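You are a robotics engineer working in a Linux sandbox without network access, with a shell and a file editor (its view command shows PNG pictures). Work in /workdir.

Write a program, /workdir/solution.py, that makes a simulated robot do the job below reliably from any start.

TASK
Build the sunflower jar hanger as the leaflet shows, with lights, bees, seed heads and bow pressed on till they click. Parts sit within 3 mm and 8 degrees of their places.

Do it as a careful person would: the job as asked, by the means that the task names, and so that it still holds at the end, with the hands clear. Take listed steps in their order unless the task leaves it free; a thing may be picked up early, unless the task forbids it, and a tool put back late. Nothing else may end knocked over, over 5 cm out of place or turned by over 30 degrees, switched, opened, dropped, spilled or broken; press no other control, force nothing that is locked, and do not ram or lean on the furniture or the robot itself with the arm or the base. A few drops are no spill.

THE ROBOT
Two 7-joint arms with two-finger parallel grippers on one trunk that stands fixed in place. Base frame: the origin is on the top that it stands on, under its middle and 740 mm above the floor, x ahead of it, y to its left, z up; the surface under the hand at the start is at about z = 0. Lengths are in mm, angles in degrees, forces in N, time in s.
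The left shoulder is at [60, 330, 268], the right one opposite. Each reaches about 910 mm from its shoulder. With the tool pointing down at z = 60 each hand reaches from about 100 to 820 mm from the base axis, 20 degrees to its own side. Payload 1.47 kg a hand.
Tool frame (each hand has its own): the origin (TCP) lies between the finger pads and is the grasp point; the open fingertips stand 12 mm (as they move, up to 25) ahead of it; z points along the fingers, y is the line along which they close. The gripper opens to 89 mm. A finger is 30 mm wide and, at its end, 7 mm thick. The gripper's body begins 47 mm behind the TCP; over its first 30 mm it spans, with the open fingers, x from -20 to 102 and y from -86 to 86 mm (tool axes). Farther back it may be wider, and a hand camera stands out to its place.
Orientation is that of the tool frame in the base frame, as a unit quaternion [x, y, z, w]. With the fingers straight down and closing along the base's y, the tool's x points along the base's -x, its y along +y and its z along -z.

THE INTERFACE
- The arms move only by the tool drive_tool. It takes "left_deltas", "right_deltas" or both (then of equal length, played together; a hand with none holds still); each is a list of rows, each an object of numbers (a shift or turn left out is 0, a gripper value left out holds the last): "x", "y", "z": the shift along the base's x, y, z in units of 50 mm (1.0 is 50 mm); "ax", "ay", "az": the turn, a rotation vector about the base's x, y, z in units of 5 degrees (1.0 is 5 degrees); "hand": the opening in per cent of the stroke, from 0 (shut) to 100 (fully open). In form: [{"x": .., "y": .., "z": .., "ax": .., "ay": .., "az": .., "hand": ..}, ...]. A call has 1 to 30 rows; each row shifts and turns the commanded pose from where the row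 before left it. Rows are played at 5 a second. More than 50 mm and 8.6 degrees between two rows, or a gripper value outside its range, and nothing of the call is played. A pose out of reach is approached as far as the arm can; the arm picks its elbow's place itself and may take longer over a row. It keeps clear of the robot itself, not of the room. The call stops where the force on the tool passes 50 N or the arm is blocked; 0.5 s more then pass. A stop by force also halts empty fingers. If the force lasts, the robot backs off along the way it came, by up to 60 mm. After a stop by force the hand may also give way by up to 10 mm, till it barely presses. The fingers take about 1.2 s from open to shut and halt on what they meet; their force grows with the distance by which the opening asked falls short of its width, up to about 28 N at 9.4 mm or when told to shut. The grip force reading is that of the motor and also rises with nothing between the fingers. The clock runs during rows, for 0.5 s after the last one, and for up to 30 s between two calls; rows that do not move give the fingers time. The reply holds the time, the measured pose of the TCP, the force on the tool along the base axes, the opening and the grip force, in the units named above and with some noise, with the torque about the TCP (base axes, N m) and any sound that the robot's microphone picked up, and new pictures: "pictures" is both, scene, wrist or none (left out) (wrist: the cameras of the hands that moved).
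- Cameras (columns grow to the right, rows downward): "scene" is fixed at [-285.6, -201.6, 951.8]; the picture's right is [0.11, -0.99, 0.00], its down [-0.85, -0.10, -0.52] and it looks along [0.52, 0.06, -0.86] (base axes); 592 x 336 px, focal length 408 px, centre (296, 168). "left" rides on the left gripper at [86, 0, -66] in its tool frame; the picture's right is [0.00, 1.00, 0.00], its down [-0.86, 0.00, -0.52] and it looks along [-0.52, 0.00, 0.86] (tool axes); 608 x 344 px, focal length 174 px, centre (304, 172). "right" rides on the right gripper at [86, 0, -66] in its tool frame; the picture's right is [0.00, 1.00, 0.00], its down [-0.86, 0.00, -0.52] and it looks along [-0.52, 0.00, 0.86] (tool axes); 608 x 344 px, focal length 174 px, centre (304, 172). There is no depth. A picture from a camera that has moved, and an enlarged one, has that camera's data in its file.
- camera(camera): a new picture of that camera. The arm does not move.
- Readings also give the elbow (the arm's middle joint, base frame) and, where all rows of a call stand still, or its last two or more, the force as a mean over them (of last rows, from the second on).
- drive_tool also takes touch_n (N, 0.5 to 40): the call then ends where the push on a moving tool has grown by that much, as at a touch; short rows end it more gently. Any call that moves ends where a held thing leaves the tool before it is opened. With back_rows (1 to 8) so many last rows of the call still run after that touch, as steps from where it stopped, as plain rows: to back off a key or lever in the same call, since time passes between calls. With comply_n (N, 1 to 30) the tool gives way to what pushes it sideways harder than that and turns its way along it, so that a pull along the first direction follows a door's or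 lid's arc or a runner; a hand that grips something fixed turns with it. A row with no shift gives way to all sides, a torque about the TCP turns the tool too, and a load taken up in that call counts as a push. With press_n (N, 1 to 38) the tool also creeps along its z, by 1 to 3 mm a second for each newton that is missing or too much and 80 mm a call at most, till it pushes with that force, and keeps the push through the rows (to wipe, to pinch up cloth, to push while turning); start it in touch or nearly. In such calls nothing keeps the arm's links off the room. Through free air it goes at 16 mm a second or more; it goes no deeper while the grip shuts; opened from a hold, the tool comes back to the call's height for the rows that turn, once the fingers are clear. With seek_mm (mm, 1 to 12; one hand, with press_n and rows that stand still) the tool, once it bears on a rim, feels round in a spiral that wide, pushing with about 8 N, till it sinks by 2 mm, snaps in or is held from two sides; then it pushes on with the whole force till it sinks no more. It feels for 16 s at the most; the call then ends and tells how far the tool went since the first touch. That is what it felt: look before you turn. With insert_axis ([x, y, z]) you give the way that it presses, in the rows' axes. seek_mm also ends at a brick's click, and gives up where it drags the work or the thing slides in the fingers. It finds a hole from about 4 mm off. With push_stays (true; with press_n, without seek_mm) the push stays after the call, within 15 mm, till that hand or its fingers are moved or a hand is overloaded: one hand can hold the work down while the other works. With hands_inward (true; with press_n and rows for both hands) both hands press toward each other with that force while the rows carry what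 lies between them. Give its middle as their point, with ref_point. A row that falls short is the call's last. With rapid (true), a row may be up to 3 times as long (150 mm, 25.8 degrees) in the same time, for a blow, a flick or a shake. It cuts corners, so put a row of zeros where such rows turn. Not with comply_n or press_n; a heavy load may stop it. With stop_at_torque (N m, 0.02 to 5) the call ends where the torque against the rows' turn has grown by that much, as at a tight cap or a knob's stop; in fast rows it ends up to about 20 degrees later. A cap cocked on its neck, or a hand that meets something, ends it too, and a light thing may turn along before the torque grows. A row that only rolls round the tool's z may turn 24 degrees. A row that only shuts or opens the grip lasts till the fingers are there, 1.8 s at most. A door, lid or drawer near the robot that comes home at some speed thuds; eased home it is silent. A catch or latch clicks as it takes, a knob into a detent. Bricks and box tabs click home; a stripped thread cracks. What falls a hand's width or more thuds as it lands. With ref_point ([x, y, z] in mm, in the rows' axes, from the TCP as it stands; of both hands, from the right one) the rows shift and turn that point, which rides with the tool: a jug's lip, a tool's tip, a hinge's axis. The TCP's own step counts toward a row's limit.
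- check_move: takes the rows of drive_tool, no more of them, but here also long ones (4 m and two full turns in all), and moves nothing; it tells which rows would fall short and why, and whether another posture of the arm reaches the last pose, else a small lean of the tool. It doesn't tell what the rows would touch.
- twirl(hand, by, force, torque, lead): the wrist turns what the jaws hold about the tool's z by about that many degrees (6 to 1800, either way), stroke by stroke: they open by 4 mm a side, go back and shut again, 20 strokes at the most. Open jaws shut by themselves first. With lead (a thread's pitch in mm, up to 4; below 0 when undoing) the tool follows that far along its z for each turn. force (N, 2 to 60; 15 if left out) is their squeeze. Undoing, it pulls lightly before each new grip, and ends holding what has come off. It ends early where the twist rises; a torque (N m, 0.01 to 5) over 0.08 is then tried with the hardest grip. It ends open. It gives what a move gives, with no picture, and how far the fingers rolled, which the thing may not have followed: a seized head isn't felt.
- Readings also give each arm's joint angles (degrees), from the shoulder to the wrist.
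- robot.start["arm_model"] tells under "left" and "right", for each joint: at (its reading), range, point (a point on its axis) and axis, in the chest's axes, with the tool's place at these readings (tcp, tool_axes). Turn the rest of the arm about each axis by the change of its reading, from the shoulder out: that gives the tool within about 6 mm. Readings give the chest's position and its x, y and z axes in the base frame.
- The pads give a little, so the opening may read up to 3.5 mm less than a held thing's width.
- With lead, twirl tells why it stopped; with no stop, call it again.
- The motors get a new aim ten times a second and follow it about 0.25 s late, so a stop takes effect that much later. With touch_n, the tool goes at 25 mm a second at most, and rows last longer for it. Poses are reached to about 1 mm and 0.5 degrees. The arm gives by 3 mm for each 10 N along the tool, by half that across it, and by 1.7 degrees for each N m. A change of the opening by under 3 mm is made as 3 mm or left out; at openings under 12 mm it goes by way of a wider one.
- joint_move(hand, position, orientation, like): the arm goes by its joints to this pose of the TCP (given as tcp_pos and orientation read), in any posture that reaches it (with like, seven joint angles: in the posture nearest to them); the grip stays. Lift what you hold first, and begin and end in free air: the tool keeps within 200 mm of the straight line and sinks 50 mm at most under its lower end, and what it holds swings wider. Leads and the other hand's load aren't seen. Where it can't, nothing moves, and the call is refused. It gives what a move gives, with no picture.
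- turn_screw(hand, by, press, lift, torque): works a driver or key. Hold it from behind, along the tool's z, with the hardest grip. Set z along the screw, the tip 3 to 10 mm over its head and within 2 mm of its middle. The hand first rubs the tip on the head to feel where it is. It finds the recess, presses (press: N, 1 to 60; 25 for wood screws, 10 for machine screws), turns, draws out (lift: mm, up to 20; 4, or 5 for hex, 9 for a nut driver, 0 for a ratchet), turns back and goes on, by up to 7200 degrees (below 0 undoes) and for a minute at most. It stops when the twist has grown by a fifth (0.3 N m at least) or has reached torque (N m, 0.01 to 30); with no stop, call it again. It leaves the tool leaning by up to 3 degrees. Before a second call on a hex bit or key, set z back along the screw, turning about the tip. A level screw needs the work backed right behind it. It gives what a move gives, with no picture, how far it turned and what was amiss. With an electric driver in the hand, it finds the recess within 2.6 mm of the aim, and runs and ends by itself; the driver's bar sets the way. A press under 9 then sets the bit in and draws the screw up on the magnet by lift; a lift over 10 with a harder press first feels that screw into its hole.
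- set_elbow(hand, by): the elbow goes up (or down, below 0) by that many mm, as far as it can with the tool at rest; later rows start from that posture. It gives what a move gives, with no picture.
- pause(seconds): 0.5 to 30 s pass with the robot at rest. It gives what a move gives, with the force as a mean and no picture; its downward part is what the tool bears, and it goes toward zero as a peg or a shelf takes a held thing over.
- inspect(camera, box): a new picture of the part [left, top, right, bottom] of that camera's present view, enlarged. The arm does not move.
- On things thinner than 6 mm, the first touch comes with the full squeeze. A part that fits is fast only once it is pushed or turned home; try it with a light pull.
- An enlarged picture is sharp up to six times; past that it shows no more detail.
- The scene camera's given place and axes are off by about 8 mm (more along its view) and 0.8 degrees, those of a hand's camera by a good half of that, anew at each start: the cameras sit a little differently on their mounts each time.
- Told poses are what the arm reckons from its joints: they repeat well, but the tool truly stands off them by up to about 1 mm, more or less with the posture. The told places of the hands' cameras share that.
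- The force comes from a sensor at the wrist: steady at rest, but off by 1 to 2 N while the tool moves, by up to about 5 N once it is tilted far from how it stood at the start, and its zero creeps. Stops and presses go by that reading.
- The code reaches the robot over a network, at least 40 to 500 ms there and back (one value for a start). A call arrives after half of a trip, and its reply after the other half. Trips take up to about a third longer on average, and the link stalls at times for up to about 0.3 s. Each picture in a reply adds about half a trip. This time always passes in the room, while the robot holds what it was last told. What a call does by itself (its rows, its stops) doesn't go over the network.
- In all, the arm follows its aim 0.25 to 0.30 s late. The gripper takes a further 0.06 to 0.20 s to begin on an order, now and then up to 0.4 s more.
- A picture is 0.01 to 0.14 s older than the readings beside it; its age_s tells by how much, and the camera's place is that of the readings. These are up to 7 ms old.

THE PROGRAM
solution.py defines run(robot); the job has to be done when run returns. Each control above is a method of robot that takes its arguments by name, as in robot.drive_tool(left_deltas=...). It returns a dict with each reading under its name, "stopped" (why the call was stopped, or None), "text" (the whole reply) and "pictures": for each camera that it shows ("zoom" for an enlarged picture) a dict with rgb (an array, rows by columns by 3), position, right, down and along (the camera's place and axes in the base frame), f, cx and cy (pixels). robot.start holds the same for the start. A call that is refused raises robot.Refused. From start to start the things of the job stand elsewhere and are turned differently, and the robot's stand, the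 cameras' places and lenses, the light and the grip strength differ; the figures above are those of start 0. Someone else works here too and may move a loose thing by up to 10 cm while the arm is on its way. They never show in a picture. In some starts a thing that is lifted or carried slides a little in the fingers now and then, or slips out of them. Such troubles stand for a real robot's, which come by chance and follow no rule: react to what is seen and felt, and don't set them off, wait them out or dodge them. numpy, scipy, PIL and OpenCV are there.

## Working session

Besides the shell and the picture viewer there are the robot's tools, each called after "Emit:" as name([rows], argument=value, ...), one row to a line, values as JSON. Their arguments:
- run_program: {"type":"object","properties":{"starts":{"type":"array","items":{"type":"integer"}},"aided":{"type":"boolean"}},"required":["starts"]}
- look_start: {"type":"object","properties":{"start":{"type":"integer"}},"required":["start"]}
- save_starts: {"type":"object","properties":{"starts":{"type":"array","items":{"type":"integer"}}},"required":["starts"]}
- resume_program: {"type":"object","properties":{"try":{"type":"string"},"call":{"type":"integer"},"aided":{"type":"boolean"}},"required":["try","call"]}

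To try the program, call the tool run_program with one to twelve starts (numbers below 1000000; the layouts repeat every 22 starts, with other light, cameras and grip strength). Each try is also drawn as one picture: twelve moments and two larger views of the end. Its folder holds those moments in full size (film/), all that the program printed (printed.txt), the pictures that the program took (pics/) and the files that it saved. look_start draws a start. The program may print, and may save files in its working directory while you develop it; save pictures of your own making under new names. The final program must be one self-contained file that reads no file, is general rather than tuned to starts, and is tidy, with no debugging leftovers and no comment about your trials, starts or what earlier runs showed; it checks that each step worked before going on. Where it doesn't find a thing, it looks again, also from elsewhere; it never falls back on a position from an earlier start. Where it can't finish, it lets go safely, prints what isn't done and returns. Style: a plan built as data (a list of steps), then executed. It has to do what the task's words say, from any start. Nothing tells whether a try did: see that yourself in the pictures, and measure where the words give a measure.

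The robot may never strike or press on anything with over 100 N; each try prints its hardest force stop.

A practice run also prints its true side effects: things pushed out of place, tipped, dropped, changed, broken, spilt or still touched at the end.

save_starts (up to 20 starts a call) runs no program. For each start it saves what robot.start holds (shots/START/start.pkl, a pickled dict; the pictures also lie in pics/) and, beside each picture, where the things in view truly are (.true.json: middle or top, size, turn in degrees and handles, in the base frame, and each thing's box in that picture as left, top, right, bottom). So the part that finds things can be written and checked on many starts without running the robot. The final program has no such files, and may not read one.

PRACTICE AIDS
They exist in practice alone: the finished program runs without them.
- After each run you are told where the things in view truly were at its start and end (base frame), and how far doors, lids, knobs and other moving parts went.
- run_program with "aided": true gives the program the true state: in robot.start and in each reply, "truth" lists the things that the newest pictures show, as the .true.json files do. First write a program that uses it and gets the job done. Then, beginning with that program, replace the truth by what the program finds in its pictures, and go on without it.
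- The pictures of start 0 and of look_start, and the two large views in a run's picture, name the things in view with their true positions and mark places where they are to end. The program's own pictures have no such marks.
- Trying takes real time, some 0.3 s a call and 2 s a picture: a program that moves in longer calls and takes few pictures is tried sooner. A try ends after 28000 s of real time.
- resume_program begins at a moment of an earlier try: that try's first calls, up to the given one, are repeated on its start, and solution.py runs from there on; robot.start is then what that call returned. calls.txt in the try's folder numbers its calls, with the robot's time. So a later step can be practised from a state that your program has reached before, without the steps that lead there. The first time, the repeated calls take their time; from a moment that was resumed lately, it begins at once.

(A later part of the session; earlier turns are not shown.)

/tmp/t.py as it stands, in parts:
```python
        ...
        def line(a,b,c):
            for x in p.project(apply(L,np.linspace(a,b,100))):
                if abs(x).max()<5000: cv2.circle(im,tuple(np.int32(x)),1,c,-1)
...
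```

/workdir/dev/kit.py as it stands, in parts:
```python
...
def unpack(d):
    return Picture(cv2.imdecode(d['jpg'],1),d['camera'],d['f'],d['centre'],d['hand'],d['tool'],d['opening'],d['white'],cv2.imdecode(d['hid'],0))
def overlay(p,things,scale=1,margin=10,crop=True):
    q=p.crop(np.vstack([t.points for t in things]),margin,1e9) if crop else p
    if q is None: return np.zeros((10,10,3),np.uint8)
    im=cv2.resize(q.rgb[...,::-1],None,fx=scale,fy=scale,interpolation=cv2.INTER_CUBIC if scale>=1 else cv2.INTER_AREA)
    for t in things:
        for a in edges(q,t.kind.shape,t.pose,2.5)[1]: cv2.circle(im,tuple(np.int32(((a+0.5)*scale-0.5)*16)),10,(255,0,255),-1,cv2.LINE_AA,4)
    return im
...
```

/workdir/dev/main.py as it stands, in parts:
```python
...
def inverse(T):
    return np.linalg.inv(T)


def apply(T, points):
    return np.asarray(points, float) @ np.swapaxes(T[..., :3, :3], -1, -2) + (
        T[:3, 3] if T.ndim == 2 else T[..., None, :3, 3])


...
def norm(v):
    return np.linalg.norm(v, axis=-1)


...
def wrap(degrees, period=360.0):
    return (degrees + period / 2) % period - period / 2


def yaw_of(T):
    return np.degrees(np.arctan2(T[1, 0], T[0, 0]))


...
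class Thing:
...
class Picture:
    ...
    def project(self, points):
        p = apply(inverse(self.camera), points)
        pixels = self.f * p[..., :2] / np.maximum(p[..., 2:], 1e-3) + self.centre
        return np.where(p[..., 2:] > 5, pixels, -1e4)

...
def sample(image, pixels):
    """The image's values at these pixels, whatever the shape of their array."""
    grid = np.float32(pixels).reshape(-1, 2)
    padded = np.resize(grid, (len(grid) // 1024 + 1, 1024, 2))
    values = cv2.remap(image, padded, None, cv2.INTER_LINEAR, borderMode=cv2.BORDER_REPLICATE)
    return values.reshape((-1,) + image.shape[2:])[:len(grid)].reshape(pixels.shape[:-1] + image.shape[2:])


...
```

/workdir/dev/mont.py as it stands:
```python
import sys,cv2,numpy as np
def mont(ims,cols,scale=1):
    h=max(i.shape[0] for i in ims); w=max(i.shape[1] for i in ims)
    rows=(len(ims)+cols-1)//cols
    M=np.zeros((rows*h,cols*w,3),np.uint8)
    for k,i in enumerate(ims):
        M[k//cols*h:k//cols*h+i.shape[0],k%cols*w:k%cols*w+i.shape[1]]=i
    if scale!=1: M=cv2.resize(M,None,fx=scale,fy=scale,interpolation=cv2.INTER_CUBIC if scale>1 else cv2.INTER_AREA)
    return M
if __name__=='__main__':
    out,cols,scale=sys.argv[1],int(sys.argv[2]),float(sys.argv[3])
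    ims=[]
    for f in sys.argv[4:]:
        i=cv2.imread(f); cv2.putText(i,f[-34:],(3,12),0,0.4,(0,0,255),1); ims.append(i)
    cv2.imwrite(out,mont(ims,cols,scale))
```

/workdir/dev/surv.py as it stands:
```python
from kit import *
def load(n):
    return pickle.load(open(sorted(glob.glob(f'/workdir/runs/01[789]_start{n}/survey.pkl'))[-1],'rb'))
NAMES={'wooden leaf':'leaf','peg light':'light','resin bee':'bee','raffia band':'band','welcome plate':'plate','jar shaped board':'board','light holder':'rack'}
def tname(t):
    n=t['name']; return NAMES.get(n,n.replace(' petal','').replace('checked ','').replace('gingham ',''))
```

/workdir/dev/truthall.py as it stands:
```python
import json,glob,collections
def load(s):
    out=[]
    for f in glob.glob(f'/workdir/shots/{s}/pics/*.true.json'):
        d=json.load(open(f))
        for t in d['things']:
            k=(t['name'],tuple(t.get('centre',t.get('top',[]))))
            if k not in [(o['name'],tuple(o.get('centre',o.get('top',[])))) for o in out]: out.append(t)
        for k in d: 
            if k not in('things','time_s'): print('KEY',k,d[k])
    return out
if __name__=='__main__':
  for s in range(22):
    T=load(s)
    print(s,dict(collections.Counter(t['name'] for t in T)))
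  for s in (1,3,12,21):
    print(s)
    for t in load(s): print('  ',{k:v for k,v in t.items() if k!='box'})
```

```bash
cd /workdir/dev; cat > t_det2.py <<'E'
from surv import *
import collections
D=sum((pickle.load(open(f,'rb')) for f in sys.argv[1:]),[])
K={k.name:k for k in LOOSE_KINDS}
stats=collections.defaultdict(list); 
for n in range(22):
    L=load(n); T=[]
    for t in truthall.load(n)+[t for v in L['views'] for t in v['truth']]:
        if 'centre' in t and not any(u['name']==t['name'] and u['centre']==t['centre'] for u in T): T.append(t)
    seen=[]
    for d in D:
        if d['n']!=n: continue
        for name,P in d['things']:
            t=Thing(K[name],P); m=t.middle
            c=[u for u in T if tname(u)==name and norm(np.array(u['centre'][:2])-m[:2])<15]
            rec=[r for r in d['log'] if r[1] is P or np.allclose(r[1],P)][0]
            if c:
                u=c[0]; e=norm(np.array(u['centre'][:2])-m[:2])
                if name=='light': y=np.degrees(np.arctan2(P[1,2],P[0,2])); dy=wrap(y+93-u['yaw'])
                else: dy=wrap(yaw_of(P)-u['yaw']-(180 if name=='bee' else 0),360/(t.kind.turns or 360))
                stats[name].append((e,dy,m[2]-u['centre'][2],*rec[2:]))
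                if e>5 or (abs(dy)>12 and name not in('bow','rack')) or abs(m[2]-u['centre'][2])>3: print('OFF',n,d['i'],name,m,u['centre'],'dy %.0f'%dy,np.array(rec[2:]))
            elif not any(s[0]==name and norm(s[1]-m)<15 for s in seen) and any(tname(u)==name for u in T) and sum(tname(u)==name for u in T)>={'leaf':3,'bee':3,'light':5}.get(name,1): print('EXTRA',n,d['i'],name,m,np.array(rec[2:]))
            if not any(s[0]==name and norm(s[1]-m)<15 for s in seen): seen.append((name,m))
    cnt=collections.Counter(s[0] for s in seen)
    print(n,{k:cnt[k] for k in K if cnt[k]!={'leaf':3,'bee':3,'light':5}.get(k,1)})
for k,v in stats.items():
    v=np.array(v); print('%-18s n=%3d e50/95 %.1f %.1f dy %.1f+-%.1f gain %.0f share5/50 %.2f %.2f q1/5/50 %.2f %.2f %.2f'%(k,len(v),*np.percentile(v[:,0],[50,95]),np.median(v[:,1]),v[:,1].std(),np.median(v[:,3]),*np.percentile(v[:,4],[5,50]),*np.percentile(v[:,5],[1,5,50])))
E
python3 t_det2.py /tmp/d1.pkl /tmp/d2.pkl
```

```text
OFF 0 0 plate [ 83.41 -62.2    4.5 ] [86.0, -62.0, 5.0] dy -90 [1869.91    0.62    1.06    0.73]
OFF 0 0 light [443.47 -47.55   6.2 ] [445.0, -48.0, 6.0] dy -172 [151.24   0.31   1.26   0.66]
OFF 0 0 light [365.99  39.99   6.2 ] [367.0, 41.0, 6.0] dy -173 [121.03   0.23   0.98   1.  ]
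OFF 0 2 plate [ 84.75 -61.8    4.5 ] [86.0, -62.0, 5.0] dy -90 [2159.14    0.82    1.04    1.  ]
OFF 0 2 light [ 30.5  195.03   6.2 ] [32.0, 195.0, 6.0] dy -174 [183.72   0.35   1.17   1.  ]
OFF 0 2 light [ 136.57 -109.89    6.2 ] [137.0, -111.0, 6.0] dy -173 [122.69   0.27   1.23   1.  ]
EXTRA 0 3 light [ 55.25 -68.     6.2 ] [103.26   0.2    0.8    0.63]
OFF 0 3 light [367.4   39.42   6.2 ] [367.0, 41.0, 6.0] dy -174 [165.27   0.33   1.09   1.  ]
OFF 0 3 light [444.86 -48.53   6.2 ] [445.0, -48.0, 6.0] dy -173 [135.66   0.21   1.07   1.  ]
OFF 0 3 light [ 31.   194.79   6.2 ] [32.0, 195.0, 6.0] dy -173 [119.48   0.22   1.13   1.  ]
OFF 0 5 plate [ 85.13 -61.36   4.5 ] [86.0, -62.0, 5.0] dy -90 [2210.38    0.8     1.04    1.  ]
OFF 0 5 light [ 30.8  195.56   6.2 ] [32.0, 195.0, 6.0] dy -174 [189.93   0.34   1.26   1.  ]
OFF 0 5 light [ 136.93 -109.36    6.2 ] [137.0, -111.0, 6.0] dy -173 [114.78   0.24   1.18   1.  ]
0 {}
OFF 1 0 light [206.32 102.74   6.2 ] [209.0, 100.0, 6.0] dy -169 [106.18   0.18   0.95   0.77]
OFF 1 1 plate [456.77 156.08   4.5 ] [457.0, 156.0, 5.0] dy -90 [2174.84    0.82    1.06    1.  ]
OFF 1 1 light [453.46 275.56   6.2 ] [453.0, 276.0, 6.0] dy -173 [131.22   0.29   1.18   1.  ]
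OFF 1 1 light [209.28 100.1    6.2 ] [209.0, 100.0, 6.0] dy -177 [76.07  0.15  1.33  1.  ]
OFF 1 3 light [208.72  99.51   6.2 ] [209.0, 100.0, 6.0] dy -177 [132.96   0.28   1.44   1.  ]
EXTRA 1 3 light [239.9   42.55   6.2 ] [126.25   0.27   0.69   0.71]
OFF 1 5 plate [454.91 155.85   4.5 ] [457.0, 156.0, 5.0] dy -90 [2339.88    0.81    1.08    1.  ]
OFF 1 5 light [451.4  275.03   6.2 ] [453.0, 276.0, 6.0] dy -173 [131.01   0.24   1.18   1.  ]
1 {'light': 6}
OFF 2 0 plate [210.95 139.22   4.5 ] [214.0, 142.0, 5.0] dy -90 [1856.62    0.6     1.06    1.  ]
OFF 2 0 light [227.71 125.05  15.2 ] [232.0, 127.0, 15.0] dy 89 [347.59   0.68   1.54   1.  ]
OFF 2 2 plate [213.27 144.62   4.5 ] [214.0, 142.0, 5.0] dy -91 [1656.54    0.55    0.97    0.99]
EXTRA 2 2 light [403.61  40.73   6.2 ] [144.58   0.29   0.64   0.71]
EXTRA 2 2 light [388.24  33.65  17.07] [135.3    0.33   0.72   0.68]
OFF 2 2 light [229.77 130.29  15.2 ] [232.0, 127.0, 15.0] dy 89 [374.03   0.65   1.36   1.  ]
OFF 2 2 light [663.84 102.79   6.2 ] [665.0, 105.0, 6.0] dy -173 [185.81   0.38   1.46   1.  ]
OFF 2 2 light [520.3   73.25   6.2 ] [522.0, 74.0, 6.0] dy -174 [147.36   0.3    1.27   1.  ]
OFF 2 2 light [430.33 361.68   6.2 ] [430.0, 361.0, 6.0] dy -91 [161.96   0.35   1.13   1.  ]
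OFF 2 3 plate [216.03 141.54   4.5 ] [214.0, 142.0, 5.0] dy -91 [1758.86    0.63    1.05    1.  ]
OFF 2 3 light [232.55 127.2   15.2 ] [232.0, 127.0, 15.0] dy 88 [339.1    0.69   1.5    1.  ]
OFF 2 5 plate [212.95 142.53   4.5 ] [214.0, 142.0, 5.0] dy -91 [1951.28    0.68    1.06    1.  ]
OFF 2 5 light [229.47 128.17  15.2 ] [232.0, 127.0, 15.0] dy 88 [239.41   0.49   1.31   1.  ]
2 {'light': 7, 'bow': 2}
OFF 3 0 plate [ 104.36 -104.82    4.5 ] [103.0, -105.0, 5.0] dy -90 [2504.64    0.82    1.11    1.  ]
OFF 3 0 light [208.4  134.13   6.2 ] [208.0, 134.0, 6.0] dy -173 [185.67   0.35   1.18   0.65]
OFF 3 0 light [417.77   8.2    6.2 ] [417.0, 8.0, 6.0] dy -173 [161.19   0.32   1.17   1.  ]
OFF 3 2 light [208.3  133.49   6.2 ] [208.0, 134.0, 6.0] dy -173 [93.88  0.21  1.1   1.  ]
OFF 3 3 plate [ 103.76 -103.89    4.5 ] [103.0, -105.0, 5.0] dy -90 [2230.24    0.83    1.09    1.  ]
EXTRA 3 3 light [183.88 -78.26   6.2 ] [107.37   0.23   0.68   0.76]
3 {'light': 6}
OFF 4 0 light [352.84  32.68   6.2 ] [353.0, 34.0, 6.0] dy -173 [102.62   0.2    1.1    1.  ]
OFF 4 2 plate [-71.9  101.79   4.5 ] [-74.0, 101.0, 5.0] dy -90 [2278.81    0.75    1.09    0.94]
OFF 4 2 light [353.41  34.01   6.2 ] [353.0, 34.0, 6.0] dy -173 [141.19   0.28   1.19   0.82]
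OFF 4 5 light [353.2   32.22   6.2 ] [353.0, 34.0, 6.0] dy -173 [122.74   0.27   1.14   1.  ]
4 {'light': 4}
OFF 5 0 light [127.47  30.09   6.2 ] [128.0, 30.0, 6.0] dy -173 [171.     0.35   1.1    1.  ]
EXTRA 5 1 light [495.17  23.56  17.07] [167.47   0.48   0.73   1.  ]
OFF 5 1 plate [279.37 339.03   4.5 ] [280.0, 340.0, 5.0] dy -90 [2359.22    0.8     1.08    1.  ]
EXTRA 5 1 light [454.59   3.57   6.2 ] [141.48   0.3    0.66   0.77]
EXTRA 5 1 light [430.77  26.55   6.2 ] [132.5    0.28   0.8    0.67]
OFF 5 1 light [126.25  29.28   6.2 ] [128.0, 30.0, 6.0] dy -174 [158.9    0.26   1.15   1.  ]
OFF 5 1 light [621.04  68.62   6.2 ] [621.0, 69.0, 6.0] dy -173 [169.69   0.35   1.36   1.  ]
OFF 5 1 light [506.62 166.25   6.2 ] [506.0, 166.0, 6.0] dy -173 [113.21   0.25   1.22   1.  ]
OFF 5 4 light [126.92  29.85   6.2 ] [128.0, 30.0, 6.0] dy -173 [96.11  0.2   1.26  1.  ]
OFF 5 5 light [127.58  29.32   6.2 ] [128.0, 30.0, 6.0] dy -173 [150.7    0.31   1.04   1.  ]
5 {'light': 8, 'bow': 2}
OFF 6 0 plate [556.57  76.18   4.5 ] [556.0, 77.0, 5.0] dy -91 [2047.86    0.66    0.97    1.  ]
OFF 6 0 light [558.37  84.52  15.2 ] [557.0, 84.0, 15.0] dy -90 [229.87   0.44   1.28   1.  ]
OFF 6 0 light [434.09  18.85   6.2 ] [433.0, 19.0, 6.0] dy -173 [158.04   0.32   1.15   1.  ]
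OFF 6 0 light [171.59 -68.55   6.2 ] [171.0, -68.0, 6.0] dy -173 [137.33   0.28   1.32   1.  ]
OFF 6 2 plate [556.02  77.17   4.5 ] [556.0, 77.0, 5.0] dy -91 [1565.08    0.56    0.96    1.  ]
OFF 6 2 light [557.81  85.38  15.2 ] [557.0, 84.0, 15.0] dy -90 [291.98   0.62   1.39   1.  ]
OFF 6 2 light [171.37 -66.88   6.2 ] [171.0, -68.0, 6.0] dy -173 [90.54  0.14  1.11  0.86]
OFF 6 4 light [433.93  19.21   6.2 ] [433.0, 19.0, 6.0] dy -174 [72.1   0.12  1.14  0.81]
OFF 6 4 light [171.09 -67.95   6.2 ] [171.0, -68.0, 6.0] dy -173 [71.33  0.14  1.08  1.  ]
6 {}
OFF 7 0 light [107.82  36.26   6.2 ] [107.0, 35.0, 6.0] dy -172 [127.4    0.22   1.19   1.  ]
OFF 7 0 light [180.51 -13.94   6.2 ] [179.0, -14.0, 6.0] dy -173 [97.89  0.2   1.17  1.  ]
OFF 7 0 light [488.39 -42.92   6.2 ] [489.0, -42.0, 6.0] dy -173 [94.82  0.19  1.08  1.  ]
OFF 7 1 plate [511.4  278.71   4.5 ] [512.0, 279.0, 5.0] dy -90 [1566.89    0.59    0.85    1.  ]
OFF 7 1 light [487.67 -43.13   6.2 ] [489.0, -42.0, 6.0] dy -172 [165.21   0.34   1.06   1.  ]
OFF 7 1 light [179.02 -15.42   6.2 ] [179.0, -14.0, 6.0] dy -173 [131.94   0.21   1.12   1.  ]
OFF 7 1 light [515.4  277.18  15.2 ] [516.0, 278.0, 15.0] dy -87 [226.96   0.5    1.48   1.  ]
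OFF 7 1 light [105.82  34.55   6.2 ] [107.0, 35.0, 6.0] dy -173 [64.98  0.11  1.01  0.87]
OFF 7 4 light [482.27 -41.92   6.2 ] [489.0, -42.0, 6.0] dy -172 [153.88   0.23   1.14   1.  ]
OFF 7 4 light [177.68 -14.3    6.2 ] [179.0, -14.0, 6.0] dy -174 [149.99   0.32   1.21   1.  ]
OFF 7 4 light [105.38  35.52   6.2 ] [107.0, 35.0, 6.0] dy -172 [118.55   0.26   1.21   1.  ]
OFF 7 5 light [107.97  36.3    6.2 ] [107.0, 35.0, 6.0] dy -173 [147.61   0.28   1.2    1.  ]
OFF 7 5 light [180.55 -13.86   6.2 ] [179.0, -14.0, 6.0] dy -173 [124.16   0.25   1.17   1.  ]
OFF 7 5 light [488.35 -42.97   6.2 ] [489.0, -42.0, 6.0] dy -172 [105.77   0.18   1.2    1.  ]
7 {}
OFF 8 0 light [459.27 196.96   6.2 ] [461.0, 195.0, 6.0] dy -173 [181.93   0.34   1.08   1.  ]
OFF 8 2 plate [298.92 117.26   4.5 ] [299.0, 117.0, 5.0] dy -91 [2154.25    0.78    1.1     1.  ]
EXTRA 8 2 light [425.88  37.45   6.2 ] [150.86   0.31   0.66   0.74]
OFF 8 2 light [635.75  58.79   6.2 ] [636.0, 60.0, 6.0] dy -174 [184.16   0.34   1.36   1.  ]
OFF 8 2 light [214.7  110.56   6.2 ] [215.0, 110.0, 6.0] dy -173 [106.6    0.21   1.23   1.  ]
OFF 8 2 light [461.34 195.47   6.2 ] [461.0, 195.0, 6.0] dy -173 [109.79   0.24   1.21   1.  ]
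OFF 8 4 light [214.11 110.94   6.2 ] [215.0, 110.0, 6.0] dy -173 [148.6    0.26   1.23   1.  ]
OFF 8 5 plate [297.99 117.32   4.5 ] [299.0, 117.0, 5.0] dy -91 [2372.32    0.8     1.11    1.  ]
OFF 8 5 light [214.  110.6   6.2] [215.0, 110.0, 6.0] dy -173 [96.85  0.2   1.14  1.  ]
8 {'light': 6}
OFF 9 0 light [ 217.24 -100.78    6.2 ] [218.0, -102.0, 6.0] dy -88 [147.5    0.31   1.24   1.  ]
OFF 9 0 light [418.42  31.42   6.2 ] [419.0, 31.0, 6.0] dy -173 [142.91   0.27   1.17   1.  ]
OFF 9 1 plate [299.29  93.15   4.5 ] [299.0, 93.0, 5.0] dy -90 [1805.12    0.64    1.05    0.79]
OFF 9 1 light [419.5   30.17   6.2 ] [419.0, 31.0, 6.0] dy -173 [143.56   0.3    1.31   1.  ]
OFF 9 4 plate [298.97  93.06   4.5 ] [299.0, 93.0, 5.0] dy -90 [2289.76    0.81    1.14    1.  ]
OFF 9 4 light [419.65  30.17   6.2 ] [419.0, 31.0, 6.0] dy -173 [197.4    0.36   1.18   1.  ]
OFF 9 4 light [ 217.51 -101.57    6.2 ] [218.0, -102.0, 6.0] dy -88 [94.42  0.19  1.24  1.  ]
OFF 9 5 plate [299.33  92.79   4.5 ] [299.0, 93.0, 5.0] dy -90 [2452.88    0.82    1.11    1.  ]
9 {}
OFF 10 0 light [198.97  55.69   6.2 ] [200.0, 57.0, 6.0] dy 179 [118.75   0.22   0.92   1.  ]
OFF 10 2 plate [493.23 295.3    4.5 ] [493.0, 296.0, 5.0] dy -90 [2231.58    0.81    1.01    1.  ]
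OFF 10 2 light [450.51 160.22   6.2 ] [450.0, 161.0, 6.0] dy -173 [124.32   0.28   1.23   1.  ]
OFF 10 2 light [199.27  56.26   6.2 ] [200.0, 57.0, 6.0] dy 179 [69.73  0.14  1.2   1.  ]
OFF 10 4 light [449.59 160.43   6.2 ] [450.0, 161.0, 6.0] dy -173 [191.8    0.38   1.14   0.92]
OFF 10 4 light [199.48  56.9    6.2 ] [200.0, 57.0, 6.0] dy 179 [136.1    0.3    1.38   1.  ]
OFF 10 5 light [451.2  160.45   6.2 ] [450.0, 161.0, 6.0] dy -172 [182.85   0.36   1.21   1.  ]
OFF 10 5 light [200.26  56.29   6.2 ] [200.0, 57.0, 6.0] dy 179 [144.81   0.27   1.44   1.  ]
10 {}
OFF 11 0 plate [223.87  50.9    4.5 ] [223.0, 52.0, 5.0] dy -90 [2426.97    0.83    1.08    1.  ]
OFF 11 2 plate [223.41  52.7    4.5 ] [223.0, 52.0, 5.0] dy -90 [2385.09    0.81    1.05    1.  ]
OFF 11 2 light [398.83 133.76   6.2 ] [399.0, 133.0, 6.0] dy -172 [107.59   0.24   1.36   1.  ]
OFF 11 2 light [222.91 248.76   6.2 ] [223.0, 248.0, 6.0] dy -173 [98.61  0.2   1.15  1.  ]
OFF 11 4 plate [224.53  52.61   4.5 ] [223.0, 52.0, 5.0] dy -90 [2304.61    0.82    1.12    1.  ]
OFF 11 4 light [400.14 133.62   6.2 ] [399.0, 133.0, 6.0] dy -173 [134.67   0.23   1.25   1.  ]
OFF 11 4 light [224.29 248.68   6.2 ] [223.0, 248.0, 6.0] dy -173 [155.53   0.32   1.2    1.  ]
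OFF 11 5 plate [223.07  51.23   4.5 ] [223.0, 52.0, 5.0] dy -90 [1816.45    0.6     1.11    0.71]
11 {}
OFF 12 0 plate [567.11  96.69   4.5 ] [568.0, 95.0, 5.0] dy -90 [2489.03    0.82    1.07    1.  ]
OFF 12 0 light [ 497.09 -114.35    6.2 ] [497.0, -116.0, 6.0] dy -173 [144.84   0.3    1.32   1.  ]
OFF 12 0 light [222.99  49.29   6.2 ] [223.0, 48.0, 6.0] dy -172 [137.45   0.28   1.28   1.  ]
OFF 12 1 plate [567.13  95.76   4.5 ] [568.0, 95.0, 5.0] dy -90 [2281.87    0.83    1.05    1.  ]
OFF 12 1 light [550.85 298.29   6.2 ] [550.0, 299.0, 6.0] dy -173 [139.1    0.31   1.23   1.  ]
OFF 12 1 light [223.63  48.82   6.2 ] [223.0, 48.0, 6.0] dy -173 [88.52  0.16  1.24  1.  ]
OFF 12 3 light [223.75  47.76   6.2 ] [223.0, 48.0, 6.0] dy -173 [111.22   0.23   1.23   1.  ]
OFF 12 5 light [ 497.2  -114.38    6.2 ] [497.0, -116.0, 6.0] dy -173 [165.23   0.32   1.38   1.  ]
12 {}
OFF 13 0 light [202.97 -55.52   6.2 ] [203.0, -56.0, 6.0] dy -173 [157.     0.33   1.23   1.  ]
OFF 13 0 light [490.3  -47.97   6.2 ] [490.0, -48.0, 6.0] dy -173 [113.78   0.24   1.22   1.  ]
OFF 13 1 plate [450.38 320.27   4.5 ] [449.0, 321.0, 5.0] dy -90 [2222.83    0.8     1.04    1.  ]
OFF 13 1 light [202.99 -55.47   6.2 ] [203.0, -56.0, 6.0] dy -174 [167.17   0.27   1.02   1.  ]
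OFF 13 1 light [551.55 186.3    6.2 ] [550.0, 187.0, 6.0] dy -173 [132.51   0.3    1.18   1.  ]
OFF 13 4 light [202.77 -56.15   6.2 ] [203.0, -56.0, 6.0] dy -173 [107.5    0.21   1.16   1.  ]
OFF 13 4 light [490.51 -48.46   6.2 ] [490.0, -48.0, 6.0] dy -173 [110.94   0.18   1.15   0.96]
OFF 13 5 light [202.26 -55.72   6.2 ] [203.0, -56.0, 6.0] dy -173 [129.85   0.27   1.2    1.  ]
OFF 13 5 light [489.9  -48.24   6.2 ] [490.0, -48.0, 6.0] dy -173 [95.92  0.18  1.17  1.  ]
13 {}
OFF 14 0 plate [296.52 113.44   4.5 ] [299.0, 113.0, 5.0] dy -90 [2431.59    0.82    1.07    1.  ]
OFF 14 0 light [494.81 -81.44   6.2 ] [497.0, -81.0, 6.0] dy -173 [152.48   0.3    1.05   1.  ]
OFF 14 1 plate [298.96 113.7    4.5 ] [299.0, 113.0, 5.0] dy -90 [2365.08    0.81    1.06    1.  ]
OFF 14 4 plate [298.76 113.5    4.5 ] [299.0, 113.0, 5.0] dy -90 [2278.45    0.8     1.12    1.  ]
OFF 14 4 light [446.48  22.36   6.2 ] [447.0, 22.0, 6.0] dy -173 [187.35   0.36   1.27   1.  ]
OFF 14 5 small yellow ring [ 400.7  -426.39    6.  ] [405.0, -429.0, 6.0] dy 1 [1985.52    0.84    1.05    1.  ]
OFF 14 5 light [493.31 -81.35   6.2 ] [497.0, -81.0, 6.0] dy -174 [206.8    0.34   1.19   1.  ]
OFF 14 5 light [ 148.5  -117.78    6.2 ] [150.0, -119.0, 6.0] dy -173 [123.91   0.27   1.16   1.  ]
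14 {}
OFF 15 1 light [418.73 291.29   6.2 ] [419.0, 290.0, 6.0] dy -173 [113.31   0.24   1.21   1.  ]
OFF 15 1 light [456.21  87.08   6.2 ] [456.0, 86.0, 6.0] dy -173 [87.95  0.19  1.21  1.  ]
EXTRA 15 2 light [ 354.29 -424.84    6.2 ] [58.33  0.12  0.81  0.64]
OFF 15 4 plate [ 129.99 -168.08    4.5 ] [130.0, -168.0, 5.0] dy -90 [1848.93    0.62    1.07    0.73]
OFF 15 4 light [483.52  23.72   6.2 ] [485.0, 23.0, 6.0] dy -173 [201.69   0.39   1.22   1.  ]
OFF 15 4 light [455.86  87.37   6.2 ] [456.0, 86.0, 6.0] dy -173 [158.06   0.27   1.25   1.  ]
OFF 15 5 plate [ 129.84 -167.77    4.5 ] [130.0, -168.0, 5.0] dy -90 [2181.53    0.82    1.      1.  ]
15 {'light': 6}
OFF 16 0 light [479.72  79.22   6.2 ] [479.0, 78.0, 6.0] dy -174 [182.8    0.35   1.19   1.  ]
OFF 16 0 light [192.45 105.15   6.2 ] [192.0, 105.0, 6.0] dy -173 [163.86   0.33   1.41   0.8 ]
OFF 16 0 light [ 491.93 -128.59    6.2 ] [491.0, -129.0, 6.0] dy -174 [153.29   0.31   1.25   1.  ]
OFF 16 1 plate [581.5  259.99   4.5 ] [581.0, 260.0, 5.0] dy -90 [2208.51    0.82    1.02    1.  ]
OFF 16 1 light [224.4  267.79   6.2 ] [224.0, 267.0, 6.0] dy -173 [116.15   0.21   1.22   1.  ]
OFF 16 1 light [480.07  78.14   6.2 ] [479.0, 78.0, 6.0] dy -173 [111.95   0.24   1.18   1.  ]
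OFF 16 1 light [192.99 104.87   6.2 ] [192.0, 105.0, 6.0] dy -173 [105.09   0.18   1.23   1.  ]
OFF 16 4 light [480.22  78.82   6.2 ] [479.0, 78.0, 6.0] dy -173 [192.16   0.37   1.24   1.  ]
OFF 16 4 light [224.32 268.46   6.2 ] [224.0, 267.0, 6.0] dy -173 [141.77   0.3    1.14   1.  ]
OFF 16 4 light [192.79 105.48   6.2 ] [192.0, 105.0, 6.0] dy -173 [107.44   0.24   1.24   1.  ]
OFF 16 5 light [ 492.5  -128.08    6.2 ] [491.0, -129.0, 6.0] dy -174 [193.79   0.32   1.24   1.  ]
OFF 16 5 light [192.45 106.24   6.2 ] [192.0, 105.0, 6.0] dy -173 [163.41   0.33   1.1    1.  ]
16 {}
OFF 17 0 plate [229.4  137.57   4.5 ] [229.0, 139.0, 5.0] dy -90 [2025.29    0.66    1.1     0.77]
OFF 17 1 plate [227.02 139.27   4.5 ] [229.0, 139.0, 5.0] dy -90 [2453.59    0.82    1.06    1.  ]
EXTRA 17 1 light [505.51  43.26  17.07] [127.06   0.38   0.68   1.  ]
OFF 17 1 light [434.44 120.46   6.2 ] [436.0, 120.0, 6.0] dy -173 [102.79   0.22   1.33   1.  ]
OFF 17 1 light [235.77 324.58   6.2 ] [237.0, 324.0, 6.0] dy -173 [102.19   0.2    1.02   1.  ]
OFF 17 4 plate [227.77 138.4    4.5 ] [229.0, 139.0, 5.0] dy -90 [2267.9     0.83    1.01    1.  ]
OFF 17 4 light [434.21 119.55   6.2 ] [436.0, 120.0, 6.0] dy -174 [127.54   0.22   1.2    1.  ]
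OFF 17 5 plate [229.52 137.01   4.5 ] [229.0, 139.0, 5.0] dy -90 [2117.78    0.69    1.09    0.8 ]
17 {'light': 6}
OFF 18 0 plate [207.75 504.51   4.5 ] [211.0, 507.0, 5.0] dy -89 [1289.96    0.43    0.9     0.69]
OFF 18 0 leaf [103.67  24.92   4.5 ] [102.0, 30.0, 5.0] dy 0 [1358.08    0.87    1.01    1.  ]
OFF 18 0 light [430.91 481.14   6.2 ] [434.0, 481.0, 6.0] dy -173 [159.24   0.32   1.1    1.  ]
OFF 18 0 light [534.4  465.55   6.2 ] [538.0, 464.0, 6.0] dy -173 [117.85   0.22   1.09   1.  ]
OFF 18 0 light [536.25 521.69   6.2 ] [541.0, 521.0, 6.0] dy -173 [99.62  0.18  0.99  0.92]
OFF 18 1 plate [211.92 504.49   4.5 ] [211.0, 507.0, 5.0] dy -89 [1722.99    0.6     0.87    1.  ]
OFF 18 1 light [539.93 465.72   6.2 ] [538.0, 464.0, 6.0] dy -173 [175.67   0.35   1.16   1.  ]
OFF 18 1 light [541.94 522.24   6.2 ] [541.0, 521.0, 6.0] dy -172 [159.87   0.32   1.23   1.  ]
OFF 18 1 light [248.03 626.82   6.2 ] [249.0, 628.0, 6.0] dy -172 [113.34   0.23   1.32   1.  ]
OFF 18 1 light [436.   481.27   6.2 ] [434.0, 481.0, 6.0] dy -173 [95.48  0.2   1.15  1.  ]
OFF 18 1 light [216.16 523.81  15.2 ] [222.0, 519.0, 15.0] dy 179 [82.81  0.16  1.08  1.  ]
OFF 18 2 large orange ring [389.37  70.46   6.  ] [378.0, 63.0, 6.0] dy -2 [5369.76    0.87    1.04    1.  ]
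OFF 18 2 small orange ring [ 318.23 -246.72    6.  ] [319.0, -255.0, 6.0] dy -2 [2965.65    0.85    1.04    1.  ]
OFF 18 2 leaf [489.97  41.48   4.5 ] [479.0, 38.0, 5.0] dy -2 [1187.73    0.87    1.01    1.  ]
OFF 18 2 leaf [ 620.24 -115.35    4.5 ] [615.0, -112.0, 5.0] dy -2 [1154.3     0.84    1.      1.  ]
OFF 18 3 large yellow ring [435.65 -69.46   6.  ] [427.0, -58.0, 6.0] dy -2 [3534.1     0.81    1.11    0.89]
OFF 18 3 small orange ring [ 319.17 -263.37    6.  ] [319.0, -255.0, 6.0] dy -2 [3010.28    0.87    1.03    1.  ]
EXTRA 18 3 small yellow ring [ 479.46 -177.15    6.  ] [2074.28    0.86    1.11    1.  ]
OFF 18 3 leaf [113.38  30.77   4.5 ] [102.0, 30.0, 5.0] dy -2 [1064.22    0.81    0.98    1.  ]
OFF 18 4 band [318.41 433.55   5.65] [314.0, 430.0, 6.0] dy 1 [3765.58    0.62    1.07    0.7 ]
OFF 18 4 plate [214.08 509.48   4.5 ] [211.0, 507.0, 5.0] dy -89 [1661.74    0.58    0.89    1.  ]
OFF 18 4 light [249.93 631.86   6.2 ] [249.0, 628.0, 6.0] dy -172 [118.8    0.24   1.24   1.  ]
18 {'small orange ring': 2, 'small yellow ring': 2, 'brown seed head': 2}
OFF 19 0 plate [585.24 125.01   4.5 ] [585.0, 125.0, 5.0] dy -90 [2581.51    0.81    1.06    1.  ]
OFF 19 0 light [107.21 -69.76   6.2 ] [107.0, -70.0, 6.0] dy -173 [156.21   0.32   1.24   1.  ]
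OFF 19 0 light [ 478.79 -113.77    6.2 ] [479.0, -113.0, 6.0] dy -173 [103.01   0.21   1.13   1.  ]
OFF 19 1 plate [584.67 124.83   4.5 ] [585.0, 125.0, 5.0] dy -90 [2224.47    0.81    1.09    1.  ]
OFF 19 1 light [501.67 273.48   6.2 ] [501.0, 274.0, 6.0] dy -173 [135.27   0.3    1.27   1.  ]
OFF 19 4 light [446.85  29.9    6.2 ] [446.0, 30.0, 6.0] dy -173 [189.96   0.35   1.25   1.  ]
OFF 19 4 light [106.21 -70.17   6.2 ] [107.0, -70.0, 6.0] dy -172 [101.97   0.21   1.28   1.  ]
OFF 19 5 light [107.46 -69.38   6.2 ] [107.0, -70.0, 6.0] dy -173 [160.76   0.29   1.25   1.  ]
OFF 19 5 light [447.58  30.65   6.2 ] [446.0, 30.0, 6.0] dy -173 [131.52   0.3    1.18   1.  ]
OFF 19 5 light [ 478.73 -114.02    6.2 ] [479.0, -113.0, 6.0] dy -173 [128.93   0.28   1.21   1.  ]
OFF 19 5 light [502.44 273.     6.2 ] [501.0, 274.0, 6.0] dy -173 [160.11   0.28   1.16   1.  ]
19 {}
OFF 20 1 plate [522.76 228.61   4.5 ] [523.0, 230.0, 5.0] dy -90 [2205.67    0.84    1.07    1.  ]
OFF 20 1 light [446.59 298.14   6.2 ] [446.0, 300.0, 6.0] dy -173 [118.08   0.25   1.26   1.  ]
20 {}
OFF 21 0 light [518.81 107.52   6.2 ] [519.0, 109.0, 6.0] dy -173 [188.02   0.31   1.24   0.92]
OFF 21 1 plate [418.59 355.28   4.5 ] [418.0, 356.0, 5.0] dy -90 [2320.97    0.82    1.1     1.  ]
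OFF 21 1 light [519.72 108.74   6.2 ] [519.0, 109.0, 6.0] dy -173 [138.92   0.3    1.33   1.  ]
OFF 21 3 light [519.65 108.62   6.2 ] [519.0, 109.0, 6.0] dy -173 [221.21   0.38   1.2    0.97]
21 {}
large orange ring  n= 53 e50/95 1.4 2.9 dy 0.1+-0.5 gain 5162 share5/50 0.64 0.84 q1/5/50 0.70 0.73 0.96
band               n= 60 e50/95 1.1 2.8 dy 0.0+-0.3 gain 5041 share5/50 0.60 0.87 q1/5/50 0.95 0.96 1.08
small yellow ring  n= 36 e50/95 1.1 3.8 dy 0.1+-0.5 gain 1958 share5/50 0.69 0.85 q1/5/50 0.88 0.96 1.07
plate              n= 46 e50/95 1.2 3.6 dy -90.1+-0.4 gain 2217 share5/50 0.57 0.80 q1/5/50 0.86 0.90 1.06
leaf               n=159 e50/95 1.4 3.4 dy -0.0+-0.5 gain 1143 share5/50 0.74 0.84 q1/5/50 0.83 0.90 1.00
light              n=231 e50/95 1.2 3.4 dy -171.9+-94.9 gain 135 share5/50 0.18 0.28 q1/5/50 0.98 1.04 1.20
bee                n= 94 e50/95 1.1 3.3 dy -0.1+-0.5 gain 213 share5/50 0.24 0.34 q1/5/50 0.93 0.97 1.09
large yellow ring  n= 46 e50/95 1.4 3.8 dy -0.0+-0.5 gain 3742 share5/50 0.64 0.88 q1/5/50 0.92 0.93 1.05
small orange ring  n= 37 e50/95 1.4 3.9 dy 0.0+-0.6 gain 2927 share5/50 0.70 0.85 q1/5/50 0.82 0.85 1.01
red seed head      n=  9 e50/95 1.2 2.5 dy 0.1+-0.2 gain 1022 share5/50 0.64 0.86 q1/5/50 0.97 0.99 1.06
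brown seed head    n=  7 e50/95 1.2 2.5 dy -0.3+-0.3 gain 655 share5/50 0.69 0.81 q1/5/50 0.93 0.93 1.03
bow                n=  3 e50/95 0.9 1.1 dy 0.3+-3.3 gain 546 share5/50 0.24 0.30 q1/5/50 0.71 0.73 0.95
```

```bash
cd /workdir/dev; cat > t_det3.py <<'E'
from surv import *
import collections
D=sum((pickle.load(open(f,'rb')) for f in sys.argv[1:]),[])
K={k.name:k for k in LOOSE_KINDS}
Q=collections.defaultdict(list); ims=[]
for d in D:
    for name,P in d['things']:
        rec=[r for r in d['log'] if np.allclose(r[1],P)][0]; Q[name].append((rec[4],d['n'],d['i'],P,rec))
for name,v in Q.items():
    v.sort(key=lambda a:a[0]); print('%-18s'%name,len(v),[(round(float(a[0]),2),a[1],a[2]) for a in v[:7]],'med %.2f'%np.median([a[0] for a in v]))
for name,cnt in (('bow',8),('large orange ring',4),('rack',2),('brown seed head',2)):
    for q,n,i,P,rec in Q[name][:cnt]:
        p=unpack(load(n)['views'][i]['p']); im=overlay(p,[Thing(K[name],P)],1.3,12); im=cv2.resize(im,None,fx=240/max(im.shape),fy=240/max(im.shape)); cv2.putText(im,'%d/%d q%.2f s%.2f'%(n,i,q,rec[3]),(2,12),0,0.45,(0,0,255),1); ims.append(im)
cv2.imwrite('../v/a.png',mont(ims,6))
E
python3 t_det3.py /tmp/d1.pkl /tmp/d2.pkl
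```

```text
large orange ring  53 [(0.68, 15, 5), (0.72, 10, 3), (0.72, 5, 3), (0.74, 11, 3), (0.76, 1, 4), (0.78, 4, 4), (0.81, 15, 3)] med 0.96
band               60 [(0.94, 7, 1), (0.95, 13, 4), (0.96, 10, 4), (0.96, 10, 2), (0.97, 15, 4), (0.98, 2, 3), (0.98, 19, 5)] med 1.08
small yellow ring  37 [(0.85, 20, 3), (0.92, 5, 0), (0.97, 0, 0), (0.98, 10, 1), (0.99, 17, 0), (1.0, 8, 0), (1.01, 21, 5)] med 1.07
plate              46 [(0.85, 7, 1), (0.87, 18, 1), (0.89, 18, 4), (0.9, 18, 0), (0.96, 6, 2), (0.97, 2, 2), (0.97, 6, 0)] med 1.06
leaf               159 [(0.81, 0, 1), (0.81, 5, 3), (0.84, 5, 3), (0.85, 8, 3), (0.86, 5, 5), (0.86, 10, 1), (0.87, 3, 1)] med 1.00
red seed head      50 [(0.96, 21, 4), (1.0, 2, 0), (1.02, 18, 5), (1.03, 10, 1), (1.03, 15, 0), (1.03, 19, 2), (1.03, 5, 0)] med 1.06
bee                133 [(0.89, 6, 2), (0.9, 0, 3), (0.93, 10, 0), (0.93, 10, 5), (0.94, 7, 1), (0.96, 13, 1), (0.96, 13, 1)] med 1.09
light              243 [(0.64, 2, 2), (0.66, 5, 1), (0.66, 8, 2), (0.66, 8, 2), (0.68, 17, 1), (0.68, 3, 3), (0.69, 1, 3)] med 1.20
brown seed head    45 [(0.93, 10, 0), (0.93, 10, 3), (0.95, 0, 4), (0.96, 5, 0), (0.97, 10, 1), (0.97, 5, 5), (0.99, 5, 2)] med 1.04
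rack               53 [(0.93, 0, 3), (0.94, 1, 5), (0.99, 19, 5), (1.0, 13, 4), (1.01, 18, 0), (1.01, 7, 4), (1.02, 9, 1)] med 1.09
bow                47 [(0.62, 2, 2), (0.64, 11, 2), (0.67, 5, 1), (0.69, 13, 0), (0.69, 7, 1), (0.71, 10, 5), (0.71, 18, 4)] med 1.00
large yellow ring  46 [(0.92, 20, 5), (0.92, 11, 3), (0.92, 9, 3), (0.93, 20, 3), (0.97, 20, 0), (0.97, 10, 1), (0.97, 8, 1)] med 1.05
small orange ring  37 [(0.82, 5, 3), (0.82, 10, 3), (0.85, 3, 5), (0.88, 1, 4), (0.89, 10, 1), (0.93, 5, 2), (0.94, 4, 4)] med 1.01
```

View /workdir/v/a.png

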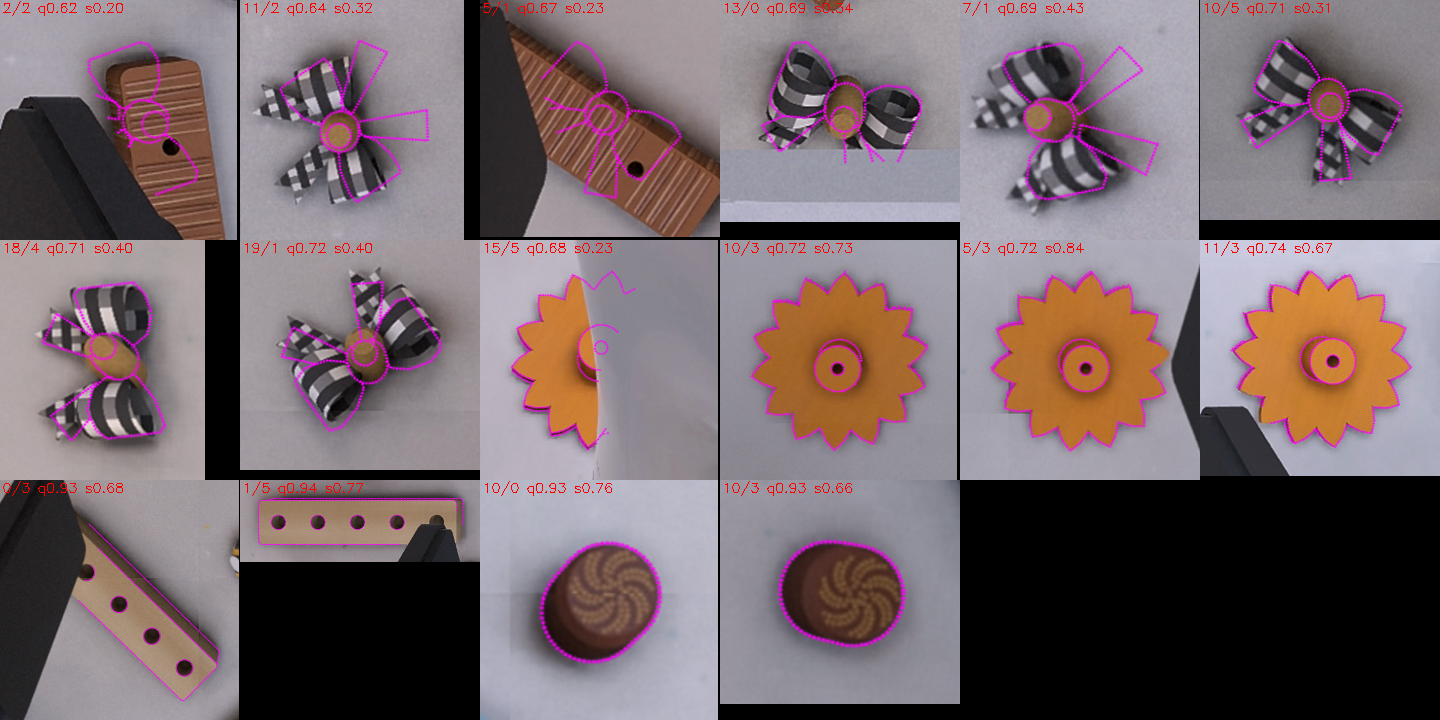

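```bash
cd /workdir; ls runs/013_start1/ | head -50; ls runs | tr '\n' ' '; cd dev; python3 - <<'E'
from surv import *
import exp,inspect
print(inspect.getsource(exp.pics))
E
```

```text
calls.txt
film
film.png
log.pkl
o01_table.png
o02_gripped.png
o03_lifted.png
o04_above.png
o05_board.png
o06_seated.png
o07_table.png
o08_gripped.png
o09_lifted.png
o10_above.png
o11_board.png
o12_seated.png
o13_table.png
o14_gripped.png
o15_lifted.png
o16_above.png
o17_board.png
o18_seated.png
o19_seated.png
o20_table.png
o21_gripped.png
o22_lifted.png
pics
printed.txt
solution.py
003_start0 004_start0 005_start0 006_start1 007_start1 008_start1 009_start1 010_start1 011_start1 012_start1 013_start1 014_start1 015_start0 015_start18 015_start2 015_start3 016_start18 017_start0 017_start18 017_start2 017_start3 018_start1 018_start10 018_start11 018_start4 018_start5 018_start6 018_start7 018_start8 018_start9 019_start12 019_start13 019_start14 019_start15 019_start16 019_start17 019_start19 019_start20 019_start21 def pics(run): return [pic(d) for d in pickle.load(open(f'/workdir/runs/{run}/log.pkl','rb'))]
```

```bash
cd /workdir/dev; python3 mont.py ../v/a.png 4 0.75 ../runs/013_start1/o1[345689]*.png; python3 - <<'E'
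from surv import *
D=sum((pickle.load(open(f,'rb')) for f in ('/tmp/d1.pkl','/tmp/d2.pkl')),[])
ims=[]
for d in D:
    for name,P in d['things']:
        rec=[r for r in d['log'] if np.allclose(r[1],P)][0]
        if name=='bow' and rec[4]>0.95 and rec[5]>.99:
            p=unpack(load(d['n'])['views'][d['i']]['p']); r=apply(inverse(P),p.camera[:3,3])
            g=np.mgrid[-40:40:.25,-40:40:.25].transpose(2,1,0)[::-1]; pts=np.dstack([g,np.full(g.shape[:2],8.)])
            im=sample(p.rgb,p.project(apply(P,pts.reshape(-1,3)))).reshape(320,320,3)[...,::-1].copy()
            for k in range(0,320,40): cv2.line(im,(k,0),(k,5),(0,0,255)); cv2.line(im,(0,k),(5,k),(0,0,255))
            cv2.drawMarker(im,(160,160),(0,0,255),0,8)
            cv2.putText(im,'%.2f %.2f'%tuple(r[:2]/r[2]),(2,22),0,0.5,(0,0,255),1); ims.append((norm(r[:2]/r[2]),im))
ims.sort(key=lambda a:a[0]); ims=[i for _,i in ims]; print(len(ims))
cv2.imwrite('../v/b.png',mont(ims[:4]+ims[-4:],4))
E
```

```text
30
```

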